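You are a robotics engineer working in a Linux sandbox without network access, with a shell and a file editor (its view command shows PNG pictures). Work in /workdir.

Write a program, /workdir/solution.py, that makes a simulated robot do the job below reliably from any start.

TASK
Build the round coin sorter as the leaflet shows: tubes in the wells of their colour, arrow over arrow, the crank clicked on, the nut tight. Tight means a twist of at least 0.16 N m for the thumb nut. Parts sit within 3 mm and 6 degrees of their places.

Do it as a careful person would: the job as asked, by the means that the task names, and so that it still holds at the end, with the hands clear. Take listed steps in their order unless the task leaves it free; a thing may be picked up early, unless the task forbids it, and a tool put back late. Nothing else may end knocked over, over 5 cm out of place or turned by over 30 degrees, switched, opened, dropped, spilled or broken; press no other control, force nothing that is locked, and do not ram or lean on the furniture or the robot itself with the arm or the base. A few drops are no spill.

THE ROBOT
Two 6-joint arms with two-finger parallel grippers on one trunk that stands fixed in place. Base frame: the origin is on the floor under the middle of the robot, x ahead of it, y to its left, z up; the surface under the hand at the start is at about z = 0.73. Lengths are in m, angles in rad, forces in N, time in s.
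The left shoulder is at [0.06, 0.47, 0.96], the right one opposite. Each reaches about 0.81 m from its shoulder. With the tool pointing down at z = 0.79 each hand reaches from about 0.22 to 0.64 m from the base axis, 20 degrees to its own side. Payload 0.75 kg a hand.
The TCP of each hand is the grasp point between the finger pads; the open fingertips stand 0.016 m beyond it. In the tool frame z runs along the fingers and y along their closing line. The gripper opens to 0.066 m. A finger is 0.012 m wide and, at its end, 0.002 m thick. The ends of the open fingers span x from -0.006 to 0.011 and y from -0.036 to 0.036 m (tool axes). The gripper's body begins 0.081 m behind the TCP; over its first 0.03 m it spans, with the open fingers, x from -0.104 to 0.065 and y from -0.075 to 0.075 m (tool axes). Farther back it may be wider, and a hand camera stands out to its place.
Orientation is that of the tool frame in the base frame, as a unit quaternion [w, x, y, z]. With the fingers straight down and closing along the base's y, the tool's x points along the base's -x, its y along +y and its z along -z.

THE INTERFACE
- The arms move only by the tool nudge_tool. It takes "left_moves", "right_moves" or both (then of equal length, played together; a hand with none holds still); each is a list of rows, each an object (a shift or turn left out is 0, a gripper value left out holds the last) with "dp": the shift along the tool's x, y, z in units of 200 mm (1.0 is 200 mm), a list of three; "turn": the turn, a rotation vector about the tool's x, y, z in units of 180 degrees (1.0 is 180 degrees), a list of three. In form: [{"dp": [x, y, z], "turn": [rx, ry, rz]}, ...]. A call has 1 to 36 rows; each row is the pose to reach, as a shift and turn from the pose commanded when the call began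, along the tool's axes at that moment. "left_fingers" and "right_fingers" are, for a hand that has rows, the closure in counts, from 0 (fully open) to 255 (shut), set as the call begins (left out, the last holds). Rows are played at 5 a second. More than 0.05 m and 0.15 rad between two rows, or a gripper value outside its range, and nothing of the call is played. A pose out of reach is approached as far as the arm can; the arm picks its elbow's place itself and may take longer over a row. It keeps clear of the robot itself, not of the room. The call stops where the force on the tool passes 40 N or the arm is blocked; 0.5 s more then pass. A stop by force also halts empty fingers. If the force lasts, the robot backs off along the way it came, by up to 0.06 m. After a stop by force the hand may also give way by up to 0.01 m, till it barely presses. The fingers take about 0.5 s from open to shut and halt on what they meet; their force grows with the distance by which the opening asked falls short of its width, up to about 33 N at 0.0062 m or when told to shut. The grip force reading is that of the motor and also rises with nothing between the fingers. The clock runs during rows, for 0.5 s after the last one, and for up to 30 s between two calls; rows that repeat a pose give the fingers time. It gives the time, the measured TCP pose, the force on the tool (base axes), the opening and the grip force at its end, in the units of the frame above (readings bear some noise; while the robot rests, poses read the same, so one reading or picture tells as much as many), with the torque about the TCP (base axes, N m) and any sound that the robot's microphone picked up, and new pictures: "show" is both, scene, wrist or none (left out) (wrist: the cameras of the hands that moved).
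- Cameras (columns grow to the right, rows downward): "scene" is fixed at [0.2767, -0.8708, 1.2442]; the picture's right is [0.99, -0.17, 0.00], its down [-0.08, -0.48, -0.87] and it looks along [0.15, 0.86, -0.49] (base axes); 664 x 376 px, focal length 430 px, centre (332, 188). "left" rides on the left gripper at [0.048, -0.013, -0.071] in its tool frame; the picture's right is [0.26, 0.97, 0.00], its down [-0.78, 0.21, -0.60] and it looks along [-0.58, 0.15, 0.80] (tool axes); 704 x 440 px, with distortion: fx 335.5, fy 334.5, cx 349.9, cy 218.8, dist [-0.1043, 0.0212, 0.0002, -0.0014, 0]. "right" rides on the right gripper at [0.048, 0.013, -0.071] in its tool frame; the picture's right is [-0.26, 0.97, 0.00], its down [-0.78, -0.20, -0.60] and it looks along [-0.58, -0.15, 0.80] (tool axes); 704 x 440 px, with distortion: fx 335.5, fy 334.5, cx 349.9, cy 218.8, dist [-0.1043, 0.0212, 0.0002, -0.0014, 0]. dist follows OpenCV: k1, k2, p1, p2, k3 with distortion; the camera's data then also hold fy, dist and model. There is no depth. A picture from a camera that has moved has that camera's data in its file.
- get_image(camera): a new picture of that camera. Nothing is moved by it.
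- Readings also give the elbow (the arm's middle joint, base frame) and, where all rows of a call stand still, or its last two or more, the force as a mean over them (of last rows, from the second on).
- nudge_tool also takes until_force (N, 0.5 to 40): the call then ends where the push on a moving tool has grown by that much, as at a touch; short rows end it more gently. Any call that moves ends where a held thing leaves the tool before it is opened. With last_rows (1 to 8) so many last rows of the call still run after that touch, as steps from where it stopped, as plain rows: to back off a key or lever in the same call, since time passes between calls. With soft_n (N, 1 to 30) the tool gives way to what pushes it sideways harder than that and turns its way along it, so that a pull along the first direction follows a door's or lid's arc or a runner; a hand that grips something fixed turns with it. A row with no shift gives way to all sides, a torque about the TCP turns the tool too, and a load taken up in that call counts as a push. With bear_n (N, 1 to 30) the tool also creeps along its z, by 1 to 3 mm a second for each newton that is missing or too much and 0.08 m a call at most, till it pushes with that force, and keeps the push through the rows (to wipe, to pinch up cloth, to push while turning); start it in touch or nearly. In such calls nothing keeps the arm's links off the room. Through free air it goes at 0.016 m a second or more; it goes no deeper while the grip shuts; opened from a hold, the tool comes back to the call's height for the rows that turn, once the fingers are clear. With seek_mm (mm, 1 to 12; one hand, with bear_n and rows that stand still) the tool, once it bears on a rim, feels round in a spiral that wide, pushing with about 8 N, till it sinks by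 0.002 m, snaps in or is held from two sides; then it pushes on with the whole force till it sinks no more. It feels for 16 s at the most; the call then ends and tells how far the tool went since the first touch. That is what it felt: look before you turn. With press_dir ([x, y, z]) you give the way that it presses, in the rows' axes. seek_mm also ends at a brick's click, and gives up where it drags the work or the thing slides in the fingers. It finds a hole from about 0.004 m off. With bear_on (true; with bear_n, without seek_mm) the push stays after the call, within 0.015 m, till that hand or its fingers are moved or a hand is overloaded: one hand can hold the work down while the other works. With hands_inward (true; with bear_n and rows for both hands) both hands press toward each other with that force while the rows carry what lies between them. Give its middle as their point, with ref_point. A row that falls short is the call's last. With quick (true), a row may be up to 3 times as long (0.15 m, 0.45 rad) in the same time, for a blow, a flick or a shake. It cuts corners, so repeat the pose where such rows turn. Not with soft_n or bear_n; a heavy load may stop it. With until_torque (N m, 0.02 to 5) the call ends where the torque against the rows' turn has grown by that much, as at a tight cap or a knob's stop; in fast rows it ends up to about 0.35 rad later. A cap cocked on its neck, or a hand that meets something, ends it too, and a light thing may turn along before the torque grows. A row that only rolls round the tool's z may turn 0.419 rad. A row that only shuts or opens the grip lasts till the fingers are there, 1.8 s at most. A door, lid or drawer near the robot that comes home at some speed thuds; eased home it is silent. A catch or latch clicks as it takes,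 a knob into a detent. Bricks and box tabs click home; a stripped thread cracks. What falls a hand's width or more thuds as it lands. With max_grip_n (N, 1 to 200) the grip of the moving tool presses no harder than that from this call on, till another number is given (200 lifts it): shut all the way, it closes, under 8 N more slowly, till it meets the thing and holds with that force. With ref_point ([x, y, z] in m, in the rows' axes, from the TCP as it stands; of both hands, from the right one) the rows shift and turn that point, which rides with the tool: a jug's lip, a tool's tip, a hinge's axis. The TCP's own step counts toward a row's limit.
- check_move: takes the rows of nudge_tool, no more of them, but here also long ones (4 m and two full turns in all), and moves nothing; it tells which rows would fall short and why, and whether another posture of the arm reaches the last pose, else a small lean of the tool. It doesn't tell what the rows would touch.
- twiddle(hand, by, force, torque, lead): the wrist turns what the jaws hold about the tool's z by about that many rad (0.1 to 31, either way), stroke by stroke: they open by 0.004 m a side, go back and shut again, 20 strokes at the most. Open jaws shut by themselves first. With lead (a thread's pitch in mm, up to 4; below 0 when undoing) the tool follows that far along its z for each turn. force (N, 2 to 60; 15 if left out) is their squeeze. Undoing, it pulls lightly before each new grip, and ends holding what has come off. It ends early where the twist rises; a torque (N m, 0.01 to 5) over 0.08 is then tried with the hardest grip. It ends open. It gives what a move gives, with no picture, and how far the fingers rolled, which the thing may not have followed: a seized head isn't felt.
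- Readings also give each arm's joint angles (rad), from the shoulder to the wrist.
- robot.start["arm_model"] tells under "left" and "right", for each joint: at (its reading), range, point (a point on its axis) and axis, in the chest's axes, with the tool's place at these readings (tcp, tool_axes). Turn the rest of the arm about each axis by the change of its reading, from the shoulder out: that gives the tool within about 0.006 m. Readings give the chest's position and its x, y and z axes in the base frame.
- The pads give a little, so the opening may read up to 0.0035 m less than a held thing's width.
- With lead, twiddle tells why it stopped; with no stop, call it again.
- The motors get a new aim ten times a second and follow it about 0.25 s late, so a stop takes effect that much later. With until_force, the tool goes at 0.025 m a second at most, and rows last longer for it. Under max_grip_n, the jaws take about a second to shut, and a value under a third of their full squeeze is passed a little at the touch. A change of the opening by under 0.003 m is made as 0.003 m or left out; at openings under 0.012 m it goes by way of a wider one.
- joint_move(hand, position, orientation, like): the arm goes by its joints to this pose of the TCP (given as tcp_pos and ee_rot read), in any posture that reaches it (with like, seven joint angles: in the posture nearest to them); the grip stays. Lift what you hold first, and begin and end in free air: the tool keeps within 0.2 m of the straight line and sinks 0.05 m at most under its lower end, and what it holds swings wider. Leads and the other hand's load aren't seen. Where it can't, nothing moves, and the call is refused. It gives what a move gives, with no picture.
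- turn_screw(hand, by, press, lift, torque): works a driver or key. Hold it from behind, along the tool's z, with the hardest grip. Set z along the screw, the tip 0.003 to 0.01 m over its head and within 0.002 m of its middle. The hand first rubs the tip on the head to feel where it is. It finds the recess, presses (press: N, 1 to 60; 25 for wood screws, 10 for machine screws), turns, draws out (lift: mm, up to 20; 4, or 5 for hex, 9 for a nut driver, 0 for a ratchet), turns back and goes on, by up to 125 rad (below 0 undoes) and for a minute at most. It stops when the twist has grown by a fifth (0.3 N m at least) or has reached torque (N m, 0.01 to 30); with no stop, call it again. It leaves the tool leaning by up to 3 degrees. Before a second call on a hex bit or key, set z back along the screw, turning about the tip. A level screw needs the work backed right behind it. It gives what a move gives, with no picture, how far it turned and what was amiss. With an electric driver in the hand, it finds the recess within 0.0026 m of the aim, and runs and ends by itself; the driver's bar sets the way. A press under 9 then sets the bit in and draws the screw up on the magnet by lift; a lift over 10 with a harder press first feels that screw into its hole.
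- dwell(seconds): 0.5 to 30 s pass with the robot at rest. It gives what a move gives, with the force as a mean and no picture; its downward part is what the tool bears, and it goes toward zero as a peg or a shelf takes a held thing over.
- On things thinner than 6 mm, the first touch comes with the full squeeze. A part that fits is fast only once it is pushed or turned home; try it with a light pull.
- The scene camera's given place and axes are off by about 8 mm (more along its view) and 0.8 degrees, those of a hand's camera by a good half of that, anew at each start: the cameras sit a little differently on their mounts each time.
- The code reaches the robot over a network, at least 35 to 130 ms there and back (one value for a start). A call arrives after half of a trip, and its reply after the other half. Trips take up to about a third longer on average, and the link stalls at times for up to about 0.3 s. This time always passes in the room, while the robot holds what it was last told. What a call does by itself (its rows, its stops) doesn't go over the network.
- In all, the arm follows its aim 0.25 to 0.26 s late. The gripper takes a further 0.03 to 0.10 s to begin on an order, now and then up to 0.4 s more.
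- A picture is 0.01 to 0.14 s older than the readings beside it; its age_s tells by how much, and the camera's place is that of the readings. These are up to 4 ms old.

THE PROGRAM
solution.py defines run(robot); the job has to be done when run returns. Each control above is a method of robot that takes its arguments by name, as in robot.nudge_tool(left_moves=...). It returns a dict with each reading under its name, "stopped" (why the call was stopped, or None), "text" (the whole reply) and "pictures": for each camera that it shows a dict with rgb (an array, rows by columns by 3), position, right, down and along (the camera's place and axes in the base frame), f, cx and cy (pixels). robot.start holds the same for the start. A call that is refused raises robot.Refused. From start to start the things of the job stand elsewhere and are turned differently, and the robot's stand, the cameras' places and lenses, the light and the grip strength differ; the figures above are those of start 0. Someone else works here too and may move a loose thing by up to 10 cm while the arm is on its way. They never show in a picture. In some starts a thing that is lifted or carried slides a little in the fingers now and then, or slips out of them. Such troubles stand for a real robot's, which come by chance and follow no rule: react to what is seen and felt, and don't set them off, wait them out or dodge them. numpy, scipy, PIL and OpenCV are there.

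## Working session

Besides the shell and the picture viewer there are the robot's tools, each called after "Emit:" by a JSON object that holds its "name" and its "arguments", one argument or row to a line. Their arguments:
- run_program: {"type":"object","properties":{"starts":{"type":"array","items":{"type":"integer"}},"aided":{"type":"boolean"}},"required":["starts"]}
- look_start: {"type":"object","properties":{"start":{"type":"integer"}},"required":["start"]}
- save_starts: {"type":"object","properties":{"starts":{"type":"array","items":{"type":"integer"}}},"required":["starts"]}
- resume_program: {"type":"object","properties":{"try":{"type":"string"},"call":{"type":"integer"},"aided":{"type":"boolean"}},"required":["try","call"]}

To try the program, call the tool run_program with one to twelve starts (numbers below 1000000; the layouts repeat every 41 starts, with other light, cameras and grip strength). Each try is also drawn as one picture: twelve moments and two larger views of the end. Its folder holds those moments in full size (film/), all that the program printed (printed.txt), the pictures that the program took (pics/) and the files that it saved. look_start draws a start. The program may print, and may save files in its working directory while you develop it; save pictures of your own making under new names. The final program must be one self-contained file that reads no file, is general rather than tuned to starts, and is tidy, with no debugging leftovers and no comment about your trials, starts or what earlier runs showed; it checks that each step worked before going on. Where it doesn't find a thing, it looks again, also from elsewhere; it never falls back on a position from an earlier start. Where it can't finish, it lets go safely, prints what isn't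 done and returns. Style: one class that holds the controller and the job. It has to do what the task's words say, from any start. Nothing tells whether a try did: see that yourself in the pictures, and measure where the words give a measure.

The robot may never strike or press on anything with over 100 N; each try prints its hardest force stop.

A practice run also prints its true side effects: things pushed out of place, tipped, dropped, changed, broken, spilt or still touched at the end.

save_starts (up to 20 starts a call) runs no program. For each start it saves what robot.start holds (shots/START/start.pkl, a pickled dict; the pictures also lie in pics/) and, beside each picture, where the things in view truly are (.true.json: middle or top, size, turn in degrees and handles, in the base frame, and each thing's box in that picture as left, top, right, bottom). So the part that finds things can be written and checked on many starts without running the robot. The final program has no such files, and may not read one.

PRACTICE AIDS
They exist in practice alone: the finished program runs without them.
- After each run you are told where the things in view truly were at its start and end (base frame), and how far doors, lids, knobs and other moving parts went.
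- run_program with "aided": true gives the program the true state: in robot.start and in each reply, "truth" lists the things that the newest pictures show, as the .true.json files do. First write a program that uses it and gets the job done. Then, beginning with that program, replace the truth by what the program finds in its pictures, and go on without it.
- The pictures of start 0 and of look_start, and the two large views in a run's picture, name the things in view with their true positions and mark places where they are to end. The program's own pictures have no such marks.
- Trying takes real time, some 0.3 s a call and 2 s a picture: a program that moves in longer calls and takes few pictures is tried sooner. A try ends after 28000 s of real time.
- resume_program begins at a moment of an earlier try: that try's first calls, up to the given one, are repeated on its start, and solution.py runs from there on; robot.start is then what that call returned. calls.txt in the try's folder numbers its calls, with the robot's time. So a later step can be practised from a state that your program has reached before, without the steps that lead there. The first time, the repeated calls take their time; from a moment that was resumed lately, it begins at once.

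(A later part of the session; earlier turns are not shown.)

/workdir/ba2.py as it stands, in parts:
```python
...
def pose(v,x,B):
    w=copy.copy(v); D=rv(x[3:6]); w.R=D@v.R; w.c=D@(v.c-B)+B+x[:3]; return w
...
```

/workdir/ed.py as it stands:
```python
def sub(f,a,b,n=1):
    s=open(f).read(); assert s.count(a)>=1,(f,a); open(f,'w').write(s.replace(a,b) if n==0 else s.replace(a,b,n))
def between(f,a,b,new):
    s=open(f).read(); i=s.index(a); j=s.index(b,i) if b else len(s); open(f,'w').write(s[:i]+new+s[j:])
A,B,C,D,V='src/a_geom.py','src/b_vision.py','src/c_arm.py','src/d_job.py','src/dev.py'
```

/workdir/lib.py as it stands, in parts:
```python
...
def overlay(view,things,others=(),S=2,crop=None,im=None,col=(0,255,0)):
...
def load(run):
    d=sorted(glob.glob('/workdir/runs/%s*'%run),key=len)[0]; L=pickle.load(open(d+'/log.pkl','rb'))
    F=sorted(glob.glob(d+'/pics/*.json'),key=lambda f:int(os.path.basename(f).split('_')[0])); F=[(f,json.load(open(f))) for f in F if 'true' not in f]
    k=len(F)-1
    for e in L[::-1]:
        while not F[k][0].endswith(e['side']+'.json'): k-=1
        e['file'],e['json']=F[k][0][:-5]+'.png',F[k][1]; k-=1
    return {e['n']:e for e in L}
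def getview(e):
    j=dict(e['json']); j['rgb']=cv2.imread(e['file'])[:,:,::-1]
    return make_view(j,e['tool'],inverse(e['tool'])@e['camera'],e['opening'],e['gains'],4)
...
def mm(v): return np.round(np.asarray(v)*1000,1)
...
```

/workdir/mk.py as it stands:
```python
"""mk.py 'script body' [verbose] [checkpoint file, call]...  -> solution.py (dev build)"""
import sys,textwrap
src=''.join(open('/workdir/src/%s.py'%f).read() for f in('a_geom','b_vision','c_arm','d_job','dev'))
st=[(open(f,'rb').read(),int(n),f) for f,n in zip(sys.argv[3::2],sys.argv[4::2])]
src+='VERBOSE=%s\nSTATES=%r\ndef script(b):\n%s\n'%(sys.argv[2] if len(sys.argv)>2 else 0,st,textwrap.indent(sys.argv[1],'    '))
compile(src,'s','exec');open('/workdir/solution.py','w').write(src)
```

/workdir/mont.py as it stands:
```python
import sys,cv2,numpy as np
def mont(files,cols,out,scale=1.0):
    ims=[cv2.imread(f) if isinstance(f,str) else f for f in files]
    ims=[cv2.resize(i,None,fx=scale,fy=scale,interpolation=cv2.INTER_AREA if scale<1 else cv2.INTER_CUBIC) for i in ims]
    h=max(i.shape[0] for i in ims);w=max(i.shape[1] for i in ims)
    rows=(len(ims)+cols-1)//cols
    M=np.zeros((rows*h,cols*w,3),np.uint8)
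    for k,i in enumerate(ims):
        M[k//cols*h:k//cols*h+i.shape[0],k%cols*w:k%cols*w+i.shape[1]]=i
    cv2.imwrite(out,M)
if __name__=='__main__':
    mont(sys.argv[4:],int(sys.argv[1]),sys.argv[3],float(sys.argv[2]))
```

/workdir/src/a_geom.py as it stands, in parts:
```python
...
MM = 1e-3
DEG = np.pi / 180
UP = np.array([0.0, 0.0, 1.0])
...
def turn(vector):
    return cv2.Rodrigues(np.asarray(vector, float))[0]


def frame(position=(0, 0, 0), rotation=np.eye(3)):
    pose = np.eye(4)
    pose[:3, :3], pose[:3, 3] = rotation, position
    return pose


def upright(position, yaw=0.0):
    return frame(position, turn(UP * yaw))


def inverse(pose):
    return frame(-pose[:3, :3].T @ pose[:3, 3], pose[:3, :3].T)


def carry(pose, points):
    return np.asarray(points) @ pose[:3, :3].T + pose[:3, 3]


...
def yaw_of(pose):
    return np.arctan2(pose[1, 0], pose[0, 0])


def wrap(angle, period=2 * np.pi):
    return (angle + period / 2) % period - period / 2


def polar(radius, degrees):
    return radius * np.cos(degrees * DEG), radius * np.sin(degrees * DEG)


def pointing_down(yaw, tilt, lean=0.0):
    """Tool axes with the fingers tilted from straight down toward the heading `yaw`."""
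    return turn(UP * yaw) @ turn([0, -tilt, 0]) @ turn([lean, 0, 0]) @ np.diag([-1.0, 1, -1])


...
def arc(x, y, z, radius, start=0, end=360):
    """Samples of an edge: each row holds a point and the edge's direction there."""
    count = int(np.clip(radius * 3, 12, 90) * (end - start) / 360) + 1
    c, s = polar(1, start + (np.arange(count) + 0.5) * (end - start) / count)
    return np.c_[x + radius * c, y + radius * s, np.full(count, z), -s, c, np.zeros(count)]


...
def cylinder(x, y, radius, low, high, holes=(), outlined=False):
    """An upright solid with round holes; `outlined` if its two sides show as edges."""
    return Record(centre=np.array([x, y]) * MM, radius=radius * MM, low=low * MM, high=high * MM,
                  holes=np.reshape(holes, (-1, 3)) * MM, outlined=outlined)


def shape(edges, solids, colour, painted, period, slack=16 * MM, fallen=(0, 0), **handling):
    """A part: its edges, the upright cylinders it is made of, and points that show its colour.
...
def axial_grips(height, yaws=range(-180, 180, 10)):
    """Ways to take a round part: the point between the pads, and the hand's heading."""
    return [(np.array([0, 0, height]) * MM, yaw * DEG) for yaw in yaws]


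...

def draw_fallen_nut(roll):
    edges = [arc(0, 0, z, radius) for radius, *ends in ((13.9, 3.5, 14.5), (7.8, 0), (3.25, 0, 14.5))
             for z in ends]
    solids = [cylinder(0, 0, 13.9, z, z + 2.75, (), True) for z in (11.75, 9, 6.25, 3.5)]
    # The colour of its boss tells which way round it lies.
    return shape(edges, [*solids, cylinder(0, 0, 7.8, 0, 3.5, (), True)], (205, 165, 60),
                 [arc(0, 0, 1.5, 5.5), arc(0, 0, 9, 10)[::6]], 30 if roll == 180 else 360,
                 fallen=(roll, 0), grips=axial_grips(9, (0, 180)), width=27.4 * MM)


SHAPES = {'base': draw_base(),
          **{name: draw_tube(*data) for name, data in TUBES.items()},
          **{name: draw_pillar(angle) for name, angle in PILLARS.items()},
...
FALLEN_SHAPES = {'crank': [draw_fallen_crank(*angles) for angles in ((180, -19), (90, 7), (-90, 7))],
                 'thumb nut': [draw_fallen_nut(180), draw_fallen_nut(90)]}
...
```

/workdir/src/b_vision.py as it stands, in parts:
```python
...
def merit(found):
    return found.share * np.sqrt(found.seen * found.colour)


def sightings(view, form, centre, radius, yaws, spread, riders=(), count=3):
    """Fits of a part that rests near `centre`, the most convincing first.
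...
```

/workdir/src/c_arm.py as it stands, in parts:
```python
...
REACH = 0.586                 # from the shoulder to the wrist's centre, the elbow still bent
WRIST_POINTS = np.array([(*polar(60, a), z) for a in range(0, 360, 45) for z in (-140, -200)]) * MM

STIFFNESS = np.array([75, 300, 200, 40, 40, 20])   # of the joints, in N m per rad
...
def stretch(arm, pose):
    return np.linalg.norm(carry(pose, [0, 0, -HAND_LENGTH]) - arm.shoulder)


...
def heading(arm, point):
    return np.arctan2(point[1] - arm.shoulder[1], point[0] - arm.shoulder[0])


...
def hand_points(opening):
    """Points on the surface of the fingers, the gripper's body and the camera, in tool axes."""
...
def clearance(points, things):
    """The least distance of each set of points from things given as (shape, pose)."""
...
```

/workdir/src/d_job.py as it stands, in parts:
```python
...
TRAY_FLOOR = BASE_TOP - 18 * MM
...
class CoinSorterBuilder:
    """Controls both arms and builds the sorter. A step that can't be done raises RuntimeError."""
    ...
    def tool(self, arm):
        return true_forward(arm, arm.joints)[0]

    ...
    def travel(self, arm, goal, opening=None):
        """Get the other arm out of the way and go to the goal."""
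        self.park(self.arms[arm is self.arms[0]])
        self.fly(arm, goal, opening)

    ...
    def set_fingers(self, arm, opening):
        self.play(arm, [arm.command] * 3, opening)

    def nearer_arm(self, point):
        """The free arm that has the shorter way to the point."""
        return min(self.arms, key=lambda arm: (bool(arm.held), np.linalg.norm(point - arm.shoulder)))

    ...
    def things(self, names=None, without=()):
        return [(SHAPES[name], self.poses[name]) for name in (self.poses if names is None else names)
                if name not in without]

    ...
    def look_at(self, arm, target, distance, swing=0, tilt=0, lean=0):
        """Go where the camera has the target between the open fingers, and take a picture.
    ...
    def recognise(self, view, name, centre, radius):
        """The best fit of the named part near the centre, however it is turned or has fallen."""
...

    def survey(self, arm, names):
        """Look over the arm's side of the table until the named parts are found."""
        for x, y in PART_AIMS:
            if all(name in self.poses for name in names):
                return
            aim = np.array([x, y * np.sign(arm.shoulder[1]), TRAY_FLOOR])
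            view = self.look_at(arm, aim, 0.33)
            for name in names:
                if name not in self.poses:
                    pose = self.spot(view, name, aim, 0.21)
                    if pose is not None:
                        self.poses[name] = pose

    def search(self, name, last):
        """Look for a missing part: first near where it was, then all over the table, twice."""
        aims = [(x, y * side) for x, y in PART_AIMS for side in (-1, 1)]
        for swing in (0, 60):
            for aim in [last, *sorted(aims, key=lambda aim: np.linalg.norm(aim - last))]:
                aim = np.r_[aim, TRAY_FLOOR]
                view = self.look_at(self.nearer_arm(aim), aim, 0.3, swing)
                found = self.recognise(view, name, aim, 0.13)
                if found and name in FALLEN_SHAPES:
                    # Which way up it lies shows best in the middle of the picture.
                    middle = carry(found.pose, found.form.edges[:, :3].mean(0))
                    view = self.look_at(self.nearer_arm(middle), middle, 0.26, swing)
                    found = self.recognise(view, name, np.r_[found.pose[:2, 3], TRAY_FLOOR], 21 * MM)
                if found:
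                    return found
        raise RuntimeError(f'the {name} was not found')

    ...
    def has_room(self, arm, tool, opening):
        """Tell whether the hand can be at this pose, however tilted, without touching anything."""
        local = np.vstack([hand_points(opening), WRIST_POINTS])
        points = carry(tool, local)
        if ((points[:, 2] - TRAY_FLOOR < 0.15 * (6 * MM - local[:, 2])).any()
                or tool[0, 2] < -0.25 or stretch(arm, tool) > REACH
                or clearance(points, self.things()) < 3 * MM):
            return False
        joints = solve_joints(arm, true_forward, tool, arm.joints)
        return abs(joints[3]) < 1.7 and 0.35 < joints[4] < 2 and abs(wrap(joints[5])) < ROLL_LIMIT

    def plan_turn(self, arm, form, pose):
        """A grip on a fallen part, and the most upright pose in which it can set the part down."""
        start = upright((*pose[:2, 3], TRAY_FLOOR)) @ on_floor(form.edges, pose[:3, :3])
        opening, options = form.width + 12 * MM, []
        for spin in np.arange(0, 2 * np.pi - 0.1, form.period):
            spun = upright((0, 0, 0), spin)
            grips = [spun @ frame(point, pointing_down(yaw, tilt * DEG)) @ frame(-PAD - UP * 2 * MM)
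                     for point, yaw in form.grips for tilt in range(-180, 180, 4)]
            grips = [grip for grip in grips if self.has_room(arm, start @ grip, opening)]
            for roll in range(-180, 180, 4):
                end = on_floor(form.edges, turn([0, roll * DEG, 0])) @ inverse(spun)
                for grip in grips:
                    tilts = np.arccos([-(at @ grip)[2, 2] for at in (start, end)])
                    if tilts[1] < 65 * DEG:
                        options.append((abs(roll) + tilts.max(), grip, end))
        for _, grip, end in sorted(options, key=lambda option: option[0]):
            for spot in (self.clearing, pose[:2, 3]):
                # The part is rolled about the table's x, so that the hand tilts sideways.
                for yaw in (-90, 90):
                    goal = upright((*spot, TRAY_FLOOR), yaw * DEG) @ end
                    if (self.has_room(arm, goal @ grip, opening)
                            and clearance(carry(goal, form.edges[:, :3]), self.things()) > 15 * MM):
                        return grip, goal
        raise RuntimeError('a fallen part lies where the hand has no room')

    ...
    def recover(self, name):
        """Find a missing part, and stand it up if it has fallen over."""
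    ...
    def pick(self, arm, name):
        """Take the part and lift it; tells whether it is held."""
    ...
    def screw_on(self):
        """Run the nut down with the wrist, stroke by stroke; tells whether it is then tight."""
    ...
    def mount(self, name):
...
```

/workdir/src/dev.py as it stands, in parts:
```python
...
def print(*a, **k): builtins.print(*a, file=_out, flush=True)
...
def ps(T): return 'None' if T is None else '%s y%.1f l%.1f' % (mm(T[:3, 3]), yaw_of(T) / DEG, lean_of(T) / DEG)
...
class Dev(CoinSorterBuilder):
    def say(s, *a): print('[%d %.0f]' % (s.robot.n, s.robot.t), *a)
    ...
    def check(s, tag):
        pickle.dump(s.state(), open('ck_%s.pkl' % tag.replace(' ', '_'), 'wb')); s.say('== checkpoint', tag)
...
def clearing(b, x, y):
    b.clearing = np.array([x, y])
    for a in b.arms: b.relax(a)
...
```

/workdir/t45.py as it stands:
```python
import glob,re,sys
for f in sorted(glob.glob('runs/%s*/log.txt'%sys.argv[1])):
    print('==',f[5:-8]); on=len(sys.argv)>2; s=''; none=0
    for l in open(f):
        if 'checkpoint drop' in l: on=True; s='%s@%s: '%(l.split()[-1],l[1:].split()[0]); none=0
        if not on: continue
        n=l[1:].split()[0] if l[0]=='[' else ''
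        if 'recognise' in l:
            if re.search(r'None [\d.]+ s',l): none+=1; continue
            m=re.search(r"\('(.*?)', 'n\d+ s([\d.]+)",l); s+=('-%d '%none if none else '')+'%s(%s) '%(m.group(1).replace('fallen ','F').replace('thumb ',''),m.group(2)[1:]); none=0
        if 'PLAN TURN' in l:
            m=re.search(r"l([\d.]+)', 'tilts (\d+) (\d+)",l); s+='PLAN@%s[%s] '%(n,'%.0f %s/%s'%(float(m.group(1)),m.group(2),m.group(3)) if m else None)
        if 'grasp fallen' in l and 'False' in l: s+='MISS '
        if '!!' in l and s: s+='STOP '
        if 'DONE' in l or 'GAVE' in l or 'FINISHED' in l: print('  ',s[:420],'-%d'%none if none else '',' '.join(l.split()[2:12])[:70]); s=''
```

View /workdir/runs/051_start173/film.png

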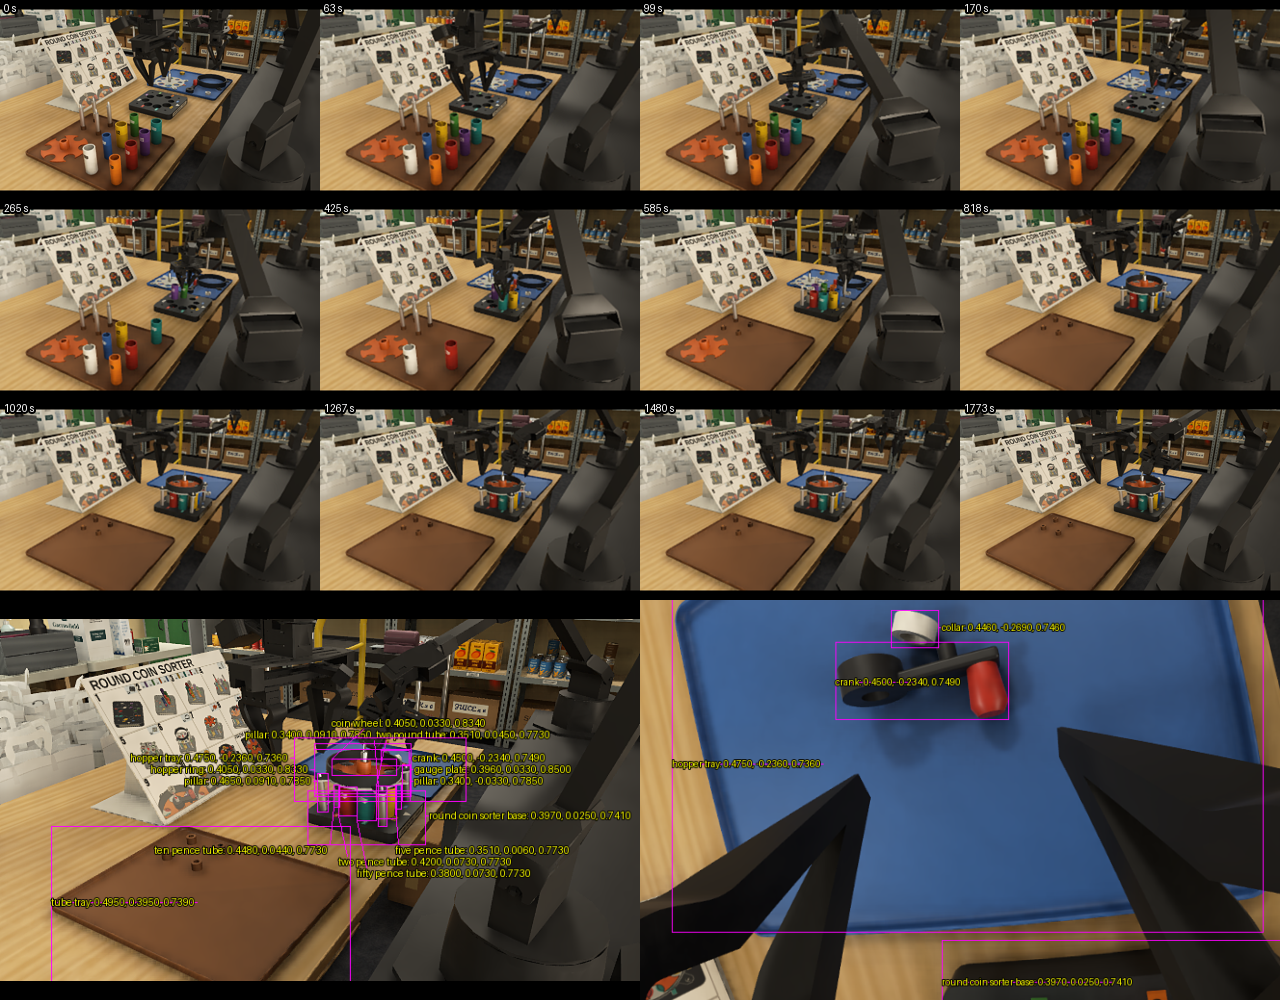

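```bash
cd /workdir && cat > t49.py <<'E'
from lib import *
exec(open('src/d_job.py').read())
for r,n,name in (('051_start170',634,'thumb nut'),('051_start173',640,'crank'),('051_start173',862,'crank'),('051_start169',715,'thumb nut'),('051_start169',799,'thumb nut'),('051_start169',521,'crank'),('051_start170',518,'thumb nut'),('051_start170',686,'crank')):
    L=load(r); e=L[n]; st=pickle.load(open('runs/%s/ck_end.pkl'%r,'rb')); S=pickle.load(open('runs/%s/start.pkl'%r,'rb'))
    b=CoinSorterBuilder.__new__(CoinSorterBuilder); vars(b).update(st); b.poses={k:p for k,p in e['poses'].items() if k!=name}; b.built=e['built']
    arm=b.arms[0]; arm.joints=e['joints']; arm.held=None; v=getview(e)
    ax=v.tool[:3,:3]@(np.array([.010,0,.016])-(inverse(v.tool)@v.camera)[:3,3]); k=(.741-v.camera[2,3])/ax[2]; c=v.camera[:3,3]+ax*k; c[2]=.734
    f=b.recognise(v,name,c,.03); grip,goal=b.plan_turn(arm,f.form,f.pose)
    local=np.vstack([hand_points(.066),WRIST_POINTS]); print(r,n)
    for tag,T in (('appr',f.pose@grip@frame(UP*-.045)),('grip',f.pose@grip),('goal',goal@grip),('back',goal@grip@frame(UP*-.045))):
        c=clearance(carry(T,local)[:,None],b.things(b.built)); i=c.argmin(); print('  ',tag,mm(c[i]),mm(local[i]),mm(carry(T,local[i])),'tcp',mm(T[:3,3]),'z',T[:3,2],'x',T[:3,0])
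E
python3 t49.py
```

```text
051_start170 634
   appr 33.7 [-104.  -75.  -81.] [369.4 -99.2 785.1] tcp [ 484.3 -198.1  781.8] z [ 0.58 -0.12 -0.8 ] x [ 0.79 -0.15  0.59]
   grip 33.0 [-80. -75. -81.] [ 414.5 -108.1  763.2] tcp [ 510.5 -203.3  745.6] z [ 0.58 -0.12 -0.8 ] x [ 0.79 -0.15  0.59]
   goal 100.0 [ -1.5 -33.   16. ] [ 551.6 -191.   747.9] tcp [ 518.6 -203.9  757.5] z [ 0.    0.74 -0.67] x [ 0.   -0.67 -0.74]
   back 100.0 [ -1.5 -33.   16. ] [ 551.6 -224.4  778. ] tcp [ 518.6 -237.3  787.6] z [ 0.    0.74 -0.67] x [ 0.   -0.67 -0.74]
051_start173 640
   appr 7.8 [-104.   75.  -81.] [342.7 -56.5 791.2] tcp [ 410.4 -192.2  789.3] z [ 0.08 -0.55 -0.83] x [-0.12 -0.84  0.53]
   grip 16.2 [-104.   75.  -81.] [346.3 -81.1 753.7] tcp [ 414.  -216.8  751.8] z [ 0.08 -0.55 -0.83] x [-0.12 -0.84  0.53]
   goal 100.0 [ -1.5 -33.   16. ] [ 446.1 -234.3  764.3] tcp [ 413.1 -248.4  772. ] z [ 0.    0.83 -0.56] x [-0.   -0.56 -0.83]
   back 100.0 [ -1.5 -33.   16. ] [ 446.1 -271.6  789.4] tcp [ 413.1 -285.7  797.1] z [ 0.    0.83 -0.56] x [-0.   -0.56 -0.83]
051_start173 862
   appr 5.3 [-104.   25.  -81.] [391.8 -56.6 787.5] tcp [ 410.5 -189.5  787.1] z [ 0.07 -0.6  -0.8 ] x [-0.11 -0.8   0.59]
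   grip 16.0 [-104.   75.  -81.] [345.5 -81.  745.2] tcp [ 413.8 -216.3  751.1] z [ 0.07 -0.6  -0.8 ] x [-0.11 -0.8   0.59]
   goal 100.0 [ -1.5 -33.   16. ] [ 446.1 -234.3  763.9] tcp [ 413.1 -247.8  772.6] z [ 0.    0.79 -0.62] x [-0.   -0.62 -0.79]
   back 100.0 [ -1.5 -33.   16. ] [ 446.1 -269.7  791.6] tcp [ 413.1 -283.2  800.3] z [ 0.    0.79 -0.62] x [-0.   -0.62 -0.79]
051_start169 715
   appr 100.0 [ -1.5 -33.   16. ] [ 461.4 -202.9  769.8] tcp [ 453.3 -236.1  783.3] z [ 0.6   0.01 -0.8 ] x [0.8  0.01 0.6 ]
   grip 97.8 [ 40. -75. -81.] [ 462.8 -161.1  836.4] tcp [ 480.4 -235.7  747.4] z [ 0.6   0.01 -0.8 ] x [0.8  0.01 0.6 ]
   goal 18.9 [  60.    0. -200.] [488.7 -47.8 846.7] tcp [ 488.7 -236.6  757.5] z [-0.   -0.74 -0.67] x [-0.    0.67 -0.74]
   back 18.7 [  60.    0. -140.] [488.7 -59.  836.7] tcp [ 488.7 -203.2  787.6] z [-0.   -0.74 -0.67] x [-0.    0.67 -0.74]
051_start169 799
   appr 100.0 [ -1.5 -33.   16. ] [ 525.2 -264.7  777.5] tcp [ 492.5 -277.4  788.1] z [-0.01  0.68 -0.73] x [ 0.02 -0.73 -0.68]
   grip 100.0 [ -1.5 -33.   16. ] [ 524.6 -234.   744.6] tcp [ 491.8 -246.7  755.3] z [-0.01  0.68 -0.73] x [ 0.02 -0.73 -0.68]
   goal 27.9 [-104.   25.  -81.] [466.5 -91.2 747.4] tcp [ 491.5 -223.   752.2] z [-0.   -0.64 -0.77] x [-0.   -0.77  0.64]
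   back 15.4 [-104.   25.  -81.] [466.5 -62.3 781.9] tcp [ 491.5 -194.   786.7] z [-0.   -0.64 -0.77] x [-0.   -0.77  0.64]
051_start169 521
   appr 100.0 [ -1.5 -33.   16. ] [ 520.7 -339.8  770.3] tcp [ 488.1 -333.6  786.1] z [ 0.25  0.62 -0.74] x [-0.48 -0.59 -0.66]
   grip 100.0 [ -1.5 -33.   16. ] [ 532.  -311.8  737. ] tcp [ 499.5 -305.5  752.8] z [ 0.25  0.62 -0.74] x [-0.48 -0.59 -0.66]
   goal 100.0 [ -1.5 -33.   16. ] [ 388.5 -311.7  759.1] tcp [ 421.5 -322.6  770.9] z [-0.    0.74 -0.67] x [-0.    0.67  0.74]
   back 100.0 [ -1.5 -33.   16. ] [ 388.5 -345.1  789.2] tcp [ 421.5 -356.   801. ] z [-0.    0.74 -0.67] x [-0.    0.67  0.74]
051_start170 518
   appr 32.5 [-104.  -75.  -81.] [373.5 -95.5 783.9] tcp [ 476.6 -206.7  781. ] z [ 0.57 -0.18 -0.8 ] x [ 0.77 -0.24  0.6 ]
   grip 33.1 [-104.  -75.  -81.] [ 399.  -103.7  747.8] tcp [ 502.1 -214.9  744.9] z [ 0.57 -0.18 -0.8 ] x [ 0.77 -0.24  0.6 ]
   goal 100.0 [ -1.5 -33.   16. ] [ 543.  -203.4  747.9] tcp [ 510.  -216.3  757.5] z [ 0.    0.74 -0.67] x [ 0.   -0.67 -0.74]
   back 100.0 [ -1.5 -33.   16. ] [ 543.  -236.9  778. ] tcp [ 510.  -249.8  787.6] z [ 0.    0.74 -0.67] x [ 0.   -0.67 -0.74]
051_start170 686
   appr 39.1 [-104.    0.  -81.] [368.6 -98.2 800.5] tcp [ 370.3 -229.6  790.2] z [ 0.1  -0.55 -0.83] x [-0.06 -0.84  0.55]
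   grip 41.7 [ -60.    0. -200.] [358.7 -94.3 886. ] tcp [ 374.7 -254.3  752.8] z [ 0.1  -0.55 -0.83] x [-0.06 -0.84  0.55]
   goal 100.0 [ -1.5 -33.   16. ] [ 412.5 -268.8  764.3] tcp [ 379.5 -282.9  772. ] z [ 0.    0.83 -0.56] x [-0.   -0.56 -0.83]
   back 100.0 [ -1.5 -33.   16. ] [ 412.5 -306.1  789.4] tcp [ 379.5 -320.2  797.1] z [ 0.    0.83 -0.56] x [-0.   -0.56 -0.83]
```

View /workdir/runs/051_start169/film/09_1233s.png

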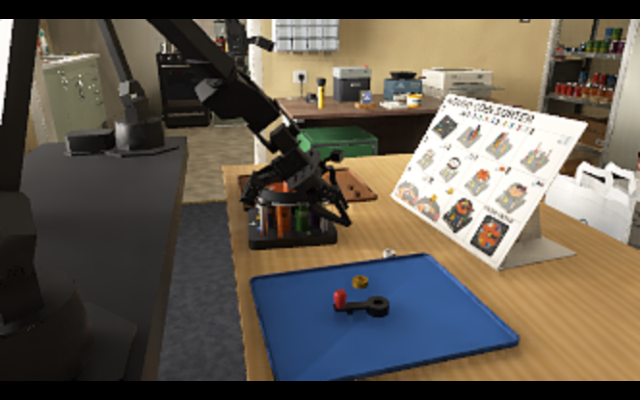

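```bash
cd /workdir && grep -n "recognise thumb nut ('fallen 90\|recognise thumb nut ('thumb nut', 'n[0-9]* s0.70" runs/051_start*/log.txt | sed 's/runs.051_//; s/log.txt//' | cut -c1-170; cat > t47.py <<'E'
from lib import *
ims=[]
for r,ns in eval(sys.argv[1]):
    L=load(r)
    for n in ns:
        v=getview(L[n]); F=FALLEN_SHAPES['thumb nut'][1]
        ax=v.tool[:3,:3]@(np.array([.010,0,.016])-(inverse(v.tool)@v.camera)[:3,3]); c=v.camera[:3,3]+ax*(.741-v.camera[2,3])/ax[2]; c[2]=.734
        R=sightings(v,F,c,.03,np.arange(-180,180,7.5)*DEG,np.r_[.005,.005,.0015,.02,.02,.2],count=6); f=R[0]; print(r,n,mm(f.pose[:3,3]),[('%.1f s%.2f c%.2f y%.0f'%(merit(f),f.share,f.colour,yaw_of(f.pose@inverse(F.rest))/DEG)) for f in R[:3]])
        ims.append(overlay(v,[(F,f.pose)],S=7,crop=170))
while len(ims)%4: ims.append(ims[0]*0)
cv2.imwrite('v/m.png',np.vstack([np.hstack(ims[i:i+4]) for i in range(0,len(ims),4)]))
E
python3 t47.py "[('051_start169',(605,799,882)),('051_start170',(612,922)),('051_start172',(850,))]"
```

```text
start169/:387:[603 1027]   recognise thumb nut ('fallen 90', 'n124 s0.62 d[ 1.4  1.3 -1. ] r[-1.3  0.   0.1]', '[ 597.4 -295.7  746.9] y-90.1 l91.3', array([90.1,  0. , 9
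start169/:388:[605 1031]   recognise thumb nut ('fallen 90', 'n124 s0.64 d[ 4.6  0.4 -0.2] r[-2.5  0.  -1. ]', '[ 597.5 -296.8  747.7] y-90.9 l92.5', array([89. , -0. , 9
start169/:476:[797 1427]   recognise thumb nut ('fallen 90', 'n110 s0.66 d[-8.9  2.6 -1.3] r[ 1.2 -0.3 32.1]', '[ 490.8 -231.   746.6] y92.0 l91.3', array([-87.9,   0. , 
start169/:477:[799 1431]   recognise thumb nut ('fallen 90', 'n110 s0.75 d[ 5.1  0.4 -2.1] r[  1.    0.2 -13.6]', '[ 491.4 -230.6  745.7] y91.6 l91.0', array([-88.6,  -0.
start169/:518:[880 1575]   recognise thumb nut ('fallen 90', 'n110 s0.65 d[ 2.3  0.8 -0.7] r[-0.1 -0.3  3.3]', '[ 383.3 -323.2  747.2] y-11.8 l90.3', array([168.3,   0. ,
start169/:519:[882 1579]   recognise thumb nut ('fallen 90', 'n109 s0.72 d[ 0.9 -0.7 -2. ] r[-0.2 -0.7  0.3]', '[ 384.1 -323.9  745.8] y-14.7 l90.7', array([165.3,  -0. ,
start170/:385:[560 990]   recognise thumb nut ('fallen 90', 'n99 s0.74 d[0.3 0.5 0.1] r[ 0.5 -0.  -1.3]', '[ 517.3 -223.5  747.9] y88.7 l89.5', array([88.7,  0. , 89.5]))
start170/:392:[576 1034]   recognise thumb nut ('fallen 90', 'n126 s0.64 d[ 1.2 -1.2  0.4] r[-0.7  0.3 -2.2]', '[ 656.2 -577.2  748.3] y-114.6 l89.3', array([-114.7,    0
start170/:407:[610 1140]   recognise thumb nut ('fallen 90', 'n109 s0.79 d[ 7.   2.7 -3.4] r[ 0.9  0.  -9.3]', '[ 519.1 -203.6  744.5] y88.1 l90.9', array([-91.8,   0. , 
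start170/:408:[612 1144]   recognise thumb nut ('fallen 90', 'n111 s0.79 d[-2.9  3.1 -4. ] r[ 0.3 -0.1 12.8]', '[ 519.2 -203.5  743.8] y87.7 l90.4', array([-92.2,   0. , 
start170/:561:[920 1745]   recognise thumb nut ('fallen 90', 'n95 s0.77 d[-0.8  2.5  1.2] r[ 1.2  0.1 -8.8]', '[ 436.2 -276.5  749. ] y88.8 l88.8', array([88.7,  0. , 88.
start170/:562:[922 1749]   recognise thumb nut ('fallen 90', 'n124 s0.63 d[1.3 0.6 3. ] r[-0.7 -0.  -7.4]', '[ 431.5 -277.4  750.9] y-89.8 l90.7', array([90.1, -0. , 90.7
start172/:394:[570 1105]   recognise thumb nut ('thumb nut', 'n88 s0.70 d[2.2 2.1 3.8] r[ 0.  -0.  -0.3]', '[ 473.2 -313.9  737.8] y12.2 l0.0', array([12.2,  0. , -0. ]))
start172/:541:[844 1710]   recognise thumb nut ('fallen 90', 'n125 s0.66 d[-0.4  1.6 -0.3] r[-1.3  0.  -1.2]', '[ 492.8 -323.3  747.6] y-91.2 l91.3', array([88.8, -0. , 9
start172/:543:[848 1716]   recognise thumb nut ('fallen 90', 'n122 s0.66 d[ 2.1 -0.7 -2.7] r[-5.4  0.5  3.2]', '[ 493.1 -324.7  745.1] y-94.2 l95.5', array([85.7, -0. , 9
start172/:544:[850 1720]   recognise thumb nut ('fallen 90', 'n124 s0.69 d[-3.2 -0.2 -0.9] r[-1.2  0.  -2.2]', '[ 492.8 -323.5  747. ] y-92.3 l91.2', array([87.8,  0. , 9
start173/:349:[518 926]   recognise thumb nut ('fallen 90', 'n128 s0.65 d[-1.2  2.2 -0.3] r[-0.2  0.1  1.5]', '[ 677.8 -567.8  747.6] y-103.6 l90.2', array([76.5,  0. , 9
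start173/:366:[554 1032]   recognise thumb nut ('fallen 90', 'n89 s0.64 d[ 2.5 -0.2 -0.4] r[-0.8  0.1  5.7]', '[ 547.5 -381.2  747.5] y-91.8 l89.2', array([-91.8,   0. , 
051_start169 605 [ 597.3 -296.8  748. ] ['6.7 s0.65 c0.85 y89', '6.6 s0.65 c0.85 y89', '3.9 s0.48 c0.55 y88']
051_start169 799 [ 491.5 -230.6  745.7] ['6.7 s0.75 c0.73 y-89', '6.6 s0.74 c0.73 y-89', '6.6 s0.74 c0.72 y-88']
051_start169 882 [ 384.1 -323.8  745.8] ['7.0 s0.72 c0.87 y165', '7.0 s0.72 c0.87 y165', '5.9 s0.72 c0.54 y-13']
051_start170 612 [ 519.2 -203.5  743.8] ['7.9 s0.78 c0.92 y-92', '7.9 s0.78 c0.92 y-92', '5.5 s0.64 c0.61 y89']
051_start170 922 [ 435.  -277.3  748.8] ['5.6 s0.57 c0.77 y89', '5.1 s0.60 c0.58 y90', '4.3 s0.48 c0.63 y86']
051_start172 850 [ 492.6 -323.4  747.5] ['6.9 s0.66 c0.88 y88', '4.7 s0.55 c0.58 y90', '4.4 s0.40 c0.95 y-90']
```

View /workdir/v/m.png

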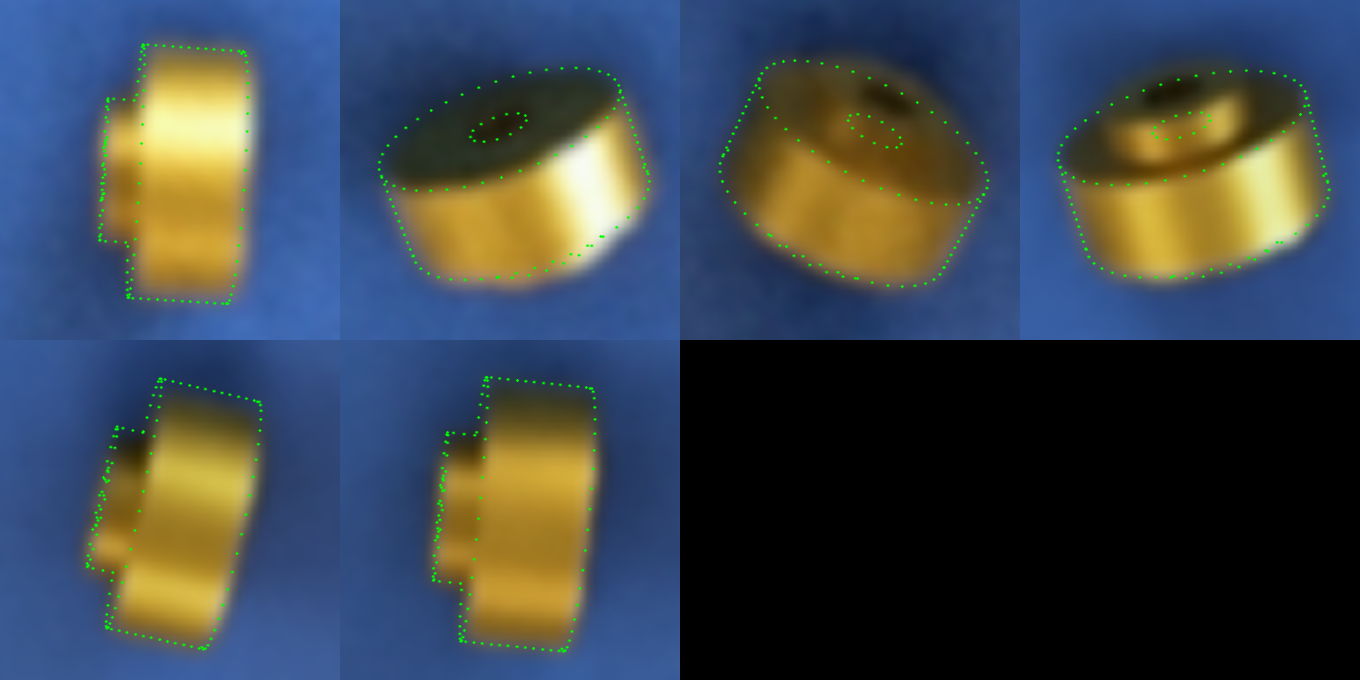

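```bash
cd /workdir && cat > e1.py <<'E'
from ed import *
between(A,"def draw_fallen_nut(roll):","SHAPES = {'base'",'''def draw_fallen_nut(roll):
    span = (0, 360) if roll == 180 else (80, 280)
    edges = [arc(0, 0, z, radius, *span)
             for z, radius in ((0, 3.25), (0, 7.8), (3.5, 13.9), (14.5, 13.9), (14.5, 3.25))]
    solids = [cylinder(0, 0, 13.9, z, z + 2.75, (), True) for z in (11.75, 9, 6.25, 3.5)]
    # The colour of its boss tells which way round it lies.
    return shape(edges, [*solids, cylinder(0, 0, 7.8, 0, 3.5, (), True)], (205, 165, 60),
                 [arc(0, 0, 1.5, 5.5), arc(0, 0, 9, 10)[::6]], 30 if roll == 180 else 360,
                 fallen=(roll, 0), grips=axial_grips(9, (0, 180)), width=27.4 * MM)


''')
sub(D,"""                    # Which way up it lies shows best in the middle of the picture.
                    middle = carry(found.pose, found.form.edges[:, :3].mean(0))
                    view = self.look_at(self.nearer_arm(middle), middle, 0.26, swing)
                    found = self.recognise(view, name, np.r_[found.pose[:2, 3], TRAY_FLOOR], 21 * MM)
""","""                    found = self.confirm(name, found.form, found.pose)
""")
sub(D,"""    def survey(self, arm, names):""",'''    def confirm(self, name, form, pose):
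        """Recognise the part anew from nearer and across its axis, which shows how it lies."""
        middle = carry(pose, form.edges[:, :3].mean(0))
        arm = self.nearer_arm(middle)
        across = wrap(np.arctan2(pose[0, 2], -pose[1, 2]) - heading(arm, middle), np.pi)
        view = self.look_at(arm, middle, 0.26, across / DEG if abs(pose[2, 2]) < 0.5 else 0)
        return self.recognise(view, name, np.r_[pose[:2, 3], TRAY_FLOOR], 27 * MM)

    def survey(self, arm, names):''')
sub(C,"WRIST_POINTS = np.array([(*polar(60, a), z) for a in range(0, 360, 45) for z in (-140, -200)]) * MM\n",
"""# The hand's bracket and the wrist, behind the gripper's body, in tool axes.
REAR_POINTS = np.array([(x, y, z) for x in (-130, -65, 0, 65) for y in (-75, 0, 75)
                        for z in (-115, -160, -205)]) * MM
""")
sub(D,"""        local = np.vstack([hand_points(opening), WRIST_POINTS])
        points = carry(tool, local)
        if ((points[:, 2] - TRAY_FLOOR < 0.15 * (6 * MM - local[:, 2])).any()
                or tool[0, 2] < -0.25 or stretch(arm, tool) > REACH
                or clearance(points, self.things()) < 3 * MM):
            return False
""","""        local = np.vstack([hand_points(opening), REAR_POINTS])
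        points, behind = carry(tool, local), 6 * MM - local[:, 2]
        if ((points[:, 2] - TRAY_FLOOR < np.minimum(0.15 * behind, 13 * MM)).any()
                or tool[0, 2] < -0.25 or stretch(arm, tool) > REACH
                or clearance(points, self.things()) < 3 * MM
                or clearance(points[behind > 50 * MM], self.things(self.built)) < 40 * MM):
            return False
""")
E
python3 e1.py; python3 t47.py "[('051_start169',(605,)),('051_start170',(922,)),('051_start172',(844,848,850)),('050_start171',(620,632)),('050_start177',(613,651))]"; sed -i 's/WRIST_POINTS/REAR_POINTS/' t49.py; python3 t49.py 2>&1 | cut -c1-150
```

```text
051_start169 605 [ 601.8 -296.5  738.5] ['4.8 s0.52 c0.89 y90', '4.6 s0.50 c0.89 y91', '3.0 s0.42 c0.60 y-178']
051_start170 922 [ 441.2 -276.9  736.5] ['5.2 s0.58 c0.83 y89', '3.3 s0.58 c0.34 y-91', '3.1 s0.38 c0.70 y86']
051_start172 844 [ 497.8 -323.   737.8] ['7.0 s0.78 c0.84 y89', '6.4 s0.72 c0.83 y89', '6.1 s0.69 c0.83 y89']
051_start170 634
   appr 100.0 [ -1.5 -33.   16. ] [ 484.  -229.5  768. ] tcp [ 516.4 -239.5  782.1] z [ 0.04  0.58 -0.81] x [0.04 0.81 0.59]
   grip 100.0 [ -1.5 -33.   16. ] [ 485.8 -203.2  731.5] tcp [ 518.2 -213.2  745.6] z [ 0.04  0.58 -0.81] x [0.04 0.81 0.59]
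   goal 100.0 [ -1.5 -33.   16. ] [ 551.6 -191.   747.9] tcp [ 518.6 -203.9  757.5] z [ 0.    0.74 -0.67] x [-0.   -0.67 -0.74]
   back 100.0 [ -1.5 -33.   16. ] [ 551.6 -224.4  778. ] tcp [ 518.6 -237.3  787.6] z [ 0.    0.74 -0.67] x [-0.   -0.67 -0.74]
051_start173 640
   appr 49.2 [  65.  -75. -115.] [329.3 -99.  869.8] tcp [ 408.7 -205.5  796. ] z [ 0.1  -0.36 -0.93] x [ 0.11  0.93 -0.35]
   grip 49.2 [  65.  -75. -160.] [329.3 -99.  869.8] tcp [ 413.4 -221.7  754.2] z [ 0.1  -0.36 -0.93] x [ 0.11  0.93 -0.35]
   goal 100.0 [ -1.5 -33.   16. ] [ 380.1 -228.   763.4] tcp [ 413.1 -238.9  775.3] z [-0.    0.74 -0.67] x [-0.    0.67  0.74]
   back 100.0 [ -1.5 -33.   16. ] [ 380.1 -261.5  793.6] tcp [ 413.1 -272.4  805.4] z [-0.    0.74 -0.67] x [-0.    0.67  0.74]
051_start173 862
   appr 41.8 [  65.  -75. -115.] [330.  -91.7 862.4] tcp [ 408.9 -202.3  794.5] z [ 0.09 -0.42 -0.9 ] x [ 0.1   0.91 -0.41]
   grip 41.8 [  65.  -75. -160.] [330.  -91.7 862.4] tcp [ 413.2 -221.   753.8] z [ 0.09 -0.42 -0.9 ] x [ 0.1   0.91 -0.41]
   goal 100.0 [ -1.5 -33.   16. ] [ 380.1 -230.   762.9] tcp [ 413.1 -240.9  774.7] z [-0.    0.74 -0.67] x [-0.    0.67  0.74]
   back 100.0 [ -1.5 -33.   16. ] [ 380.1 -263.5  793. ] tcp [ 413.1 -274.3  804.8] z [-0.    0.74 -0.67] x [-0.    0.67  0.74]
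051_start169 715
   appr 100.0 [ -1.5 -33.   16. ] [ 457.5 -264.6  769.7] tcp [ 490.8 -270.1  784.1] z [-0.03  0.58 -0.81] x [-0.07  0.81  0.58]
   grip 100.0 [ -1.5 -33.   16. ] [ 456.  -238.3  733.2] tcp [ 489.3 -243.8  747.6] z [-0.03  0.58 -0.81] x [-0.07  0.81  0.58]
   goal 100.0 [ -1.5 -33.   16. ] [ 521.6 -221.8  747.8] tcp [ 488.6 -234.   758.3] z [ 0.    0.69 -0.72] x [-0.   -0.72 -0.69]
   back 100.0 [ -1.5 -33.   16. ] [ 521.6 -253.   780.2] tcp [ 488.6 -265.2  790.6] z [ 0.    0.69 -0.72] x [-0.   -0.72 -0.69]
Traceback (most recent call last):
  File "/workdir/t49.py", line 8, in <module>
    f=b.recognise(v,name,c,.03); grip,goal=b.plan_turn(arm,f.form,f.pose)
                                           ~~~~~~~~~~~^^^^^^^^^^^^^^^^^^^
  File "<string>", line 514, in plan_turn
RuntimeError: a fallen part lies where the hand has no roomTraceback (most recent call last):
  File "/workdir/t47.py", line 8, in <module>
    R=sightings(v,F,c,.03,np.arange(-180,180,7.5)*DEG,np.r_[.005,.005,.0015,.02,.02,.2],count=6); f=R[0]; print(r,n,mm(f.pose[:3,3]),[('%.1f s%.2f c%.2f y%.0f'%(merit(f),f.share,f.colour,yaw_of(f.pose@inverse(F.rest))/DEG)) for f in R[:3]])
                                                                                                    ~^^^
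IndexError: list index out of range
```

```bash
cd /workdir && cat > e1.py <<'E'
from ed import *
sub(A,"""    span = (0, 360) if roll == 180 else (80, 280)
    edges = [arc(0, 0, z, radius, *span)
""","""    edges = [arc(0, 0, z, radius)
""")
sub(D,"""        \"\"\"Recognise the part anew from nearer and across its axis, which shows how it lies.\"\"\"""",
"""        \"\"\"Recognise the part anew, from nearly across its axis: that shows best how it lies.\"\"\"""")
sub(D,"""        across = wrap(np.arctan2(pose[0, 2], -pose[1, 2]) - heading(arm, middle), np.pi)
""","""        across = wrap(np.arctan2(pose[1, 2], pose[0, 2]) + 70 * DEG - heading(arm, middle), np.pi)
""")
sub(D,"""            for spot in (self.clearing, pose[:2, 3]):
                # The part is rolled about the table's x, so that the hand tilts sideways.
                for yaw in (-90, 90):
""","""            for spot in (self.clearing + [0, np.sign(self.clearing[1]) * 0.06], self.clearing, pose[:2, 3]):
                # The part is rolled about the table's x or nearly, so that the hand tilts sideways.
                for yaw in (-90, 90, -120, 60, -60, 120):
""")
E
python3 e1.py; python3 t49.py 2>&1 | cut -c1-150 | grep -v "grip\|back"
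```

```text
051_start170 634
   appr 100.0 [ -1.5 -33.   16. ] [ 484.  -229.5  768. ] tcp [ 516.4 -239.5  782.1] z [ 0.04  0.58 -0.81] x [0.04 0.81 0.59]
   goal 79.6 [  65.  -75. -205.] [ 364.5 -139.   846.4] tcp [ 439.5 -334.8  757.5] z [ 0.   -0.74 -0.67] x [-0.    0.67 -0.74]
051_start173 640
   appr 49.2 [  65.  -75. -115.] [329.3 -99.  869.8] tcp [ 408.7 -205.5  796. ] z [ 0.1  -0.36 -0.93] x [ 0.11  0.93 -0.35]
   goal 100.0 [ -1.5 -33.   16. ] [ 380.1 -288.   763.4] tcp [ 413.1 -298.9  775.3] z [-0.    0.74 -0.67] x [-0.    0.67  0.74]
051_start173 862
   appr 41.8 [  65.  -75. -115.] [330.  -91.7 862.4] tcp [ 408.9 -202.3  794.5] z [ 0.09 -0.42 -0.9 ] x [ 0.1   0.91 -0.41]
   goal 100.0 [ -1.5 -33.   16. ] [ 380.1 -290.   762.9] tcp [ 413.1 -300.9  774.7] z [-0.    0.74 -0.67] x [-0.    0.67  0.74]
051_start169 715
   appr 100.0 [ -1.5 -33.   16. ] [ 457.5 -264.6  769.7] tcp [ 490.8 -270.1  784.1] z [-0.03  0.58 -0.81] x [-0.07  0.81  0.58]
   goal 100.0 [ -1.5 -33.   16. ] [ 448.5 -386.6  747.9] tcp [ 481.5 -373.7  757.5] z [ 0.   -0.74 -0.67] x [-0.    0.67 -0.74]
051_start169 799
   appr 100.0 [ -1.5 -33.   16. ] [ 525.2 -264.7  777.5] tcp [ 492.5 -277.4  788.1] z [-0.01  0.68 -0.73] x [ 0.02 -0.73 -0.68]
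   goal 72.9 [-130.    0. -205.] [ 481.5 -133.7  825.7] tcp [ 481.5 -365.1  752.2] z [-0.   -0.64 -0.77] x [-0.   -0.77  0.64]
051_start169 521
   appr 100.0 [ -1.5 -33.   16. ] [ 520.7 -339.8  770.3] tcp [ 488.1 -333.6  786.1] z [ 0.25  0.62 -0.74] x [-0.48 -0.59 -0.66]
   goal 100.0 [ -1.5 -33.   16. ] [ 388.5 -371.7  759.1] tcp [ 421.5 -382.6  770.9] z [-0.    0.74 -0.67] x [-0.    0.67  0.74]
051_start170 518
   appr 100.0 [ -1.5 -33.   16. ] [ 479.1 -246.3  767.2] tcp [ 512.5 -251.8  781.4] z [-0.04  0.58 -0.81] x [-0.07  0.81  0.58]
   goal 79.6 [  65.  -75. -205.] [ 364.5 -139.   846.4] tcp [ 439.5 -334.8  757.5] z [ 0.   -0.74 -0.67] x [-0.    0.67 -0.74]
051_start170 686
   appr 44.8 [  65.    0. -160.] [358.3 -89.8 889. ] tcp [ 370.1 -232.1  791.8] z [ 0.1  -0.55 -0.83] x [ 0.06  0.84 -0.55]
   goal 100.0 [ -1.5 -33.   16. ] [ 346.5 -328.6  761.3] tcp [ 379.5 -339.5  773.1] z [-0.    0.74 -0.67] x [-0.    0.67  0.74]
```

```bash
cd /workdir && cat > x5.py <<'E'
clearing(b,.422,-.173)
name='thumb nut'
b.check('drop_'); b.recover(name); b.say('DONE', name, ps(b.poses[name]))
rng = np.random.default_rng(5)
for k in range(7):
    arm = b.nearer_arm(b.poses[name][:3,3])
    if not any(b.pick(arm, name) for _ in range(3)): continue
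    spot = np.r_[b.clearing + [0,-.05] + rng.uniform(-.04,.04,2), TRAY_FLOOR+rng.uniform(.11,.14)]
    goal = frame(spot, pointing_down(rng.uniform(75,105)*DEG, rng.uniform(35,68)*DEG) @ turn(UP*(np.pi/2+rng.uniform(-.9,.9))))
    b.travel(arm, goal); arm.held=None; b.set_fingers(arm, .064)
    b.poses[name]=upright(spot); b.check('drop%d'%k); b.recover(name); b.say('DONE', k, name, ps(b.poses[name]))
b.mount(name)
b.say('FINISHED', b.screw_on())
E
python3 mk.py "$(cat x5.py)" 1 runs/045_start98/ck_thumb_nut.pkl 543
```

```text
(no output)
```

Emit:
{"name": "resume_program", "arguments": {
  "try": "045_start98",
  "call": 543
}}

```text
start 98: the program ran to its end; ended at 1576 s after 250 calls; force stops 0; side effects: none; picture: runs/052_start98/film.png
truly, at the start (base frame, m): round coin sorter base middle [0.457, 0.122, 0.741], turned -87.0 degrees; five pence tube middle [0.4, 0.478, 0.771], turned -90.0 degrees; one penny tube middle [0.32, 0.544, 0.771], turned -90.0 degrees; twenty pence tube middle [0.4, 0.346, 0.771], turned -90.0 degrees; one pound tube middle [0.32, 0.412, 0.771], turned -90.0 degrees; ten pence tube middle [0.4, 0.544, 0.771], turned -90.0 degrees; two pence tube middle [0.32, 0.478, 0.771], turned -90.0 degrees; fifty pence tube middle [0.32, 0.346, 0.771], turned -90.0 degrees; two pound tube middle [0.4, 0.412, 0.771], turned -90.0 degrees; pillar middle [0.505, 0.4, 0.78], turned -90.0 degrees; pillar middle [0.57, 0.4, 0.78], turned -90.0 degrees; pillar middle [0.505, 0.34, 0.78], turned -90.0 degrees; pillar middle [0.57, 0.34, 0.78], turned -90.0 degrees; gauge plate middle [0.507, -0.117, 0.766], turned -88.0 degrees; hopper ring middle [0.336, -0.224, 0.746], turned -88.0 degrees; coin wheel middle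 [0.54, 0.507, 0.747], turned -90.0 degrees
truly, at the end (base frame, m): round coin sorter base middle [0.349, 0.081, 0.741], turned -90.0 degrees; twenty pence tube middle [0.371, 0.034, 0.773], turned -91.0 degrees; ten pence tube middle [0.399, 0.102, 0.773], turned -103.0 degrees; two pence tube middle [0.371, 0.13, 0.773], turned -93.0 degrees; fifty pence tube middle [0.331, 0.13, 0.773], turned -92.0 degrees; two pound tube middle [0.303, 0.102, 0.773], turned -91.0 degrees; pillar middle [0.289, 0.019, 0.784], turned -94.0 degrees; pillar middle [0.413, 0.143, 0.784], turned -91.0 degrees; pillar middle [0.289, 0.143, 0.784], turned -91.0 degrees; gauge plate middle [0.344, 0.081, 0.848], turned -90.0 degrees; hopper ring middle [0.352, 0.081, 0.832], turned -90.0 degrees; coin wheel middle [0.352, 0.082, 0.833], turned -91.0 degrees; collar middle [0.352, 0.082, 0.859], turned -89.0 degrees; crank middle [0.351, 0.056, 0.859], turned -91.0 degrees; thumb nut middle [0.29, -0.05, 0.748], turned 108.0 degrees; tube tray middle [0.445, 0.445, 0.739], turned -90.0 degrees
FAILED RuntimeError('the thumb nut was not found')
real 774 s built 18
```

```bash
cd /workdir && python3 t45.py 052
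```

```text
== 052_start98
   drop_@545: F180(.76) F180(.85) PLAN@549[96 36/48] -8 F90(.66) -5 F90(.63) -12 F90(.80) F90(.75) PLAN@640[8 42/40] nut(.83) nut(.88)   DONE thumb nut [ 425.5 -230.7 734.3] y-13.4 l0.0
   drop0@676: -2 F90(.69) -7 F90(.71) -22 F90(.64)  -19 b.recover(name); b.say('DONE', k, name, ps(b.poses[name]))
```

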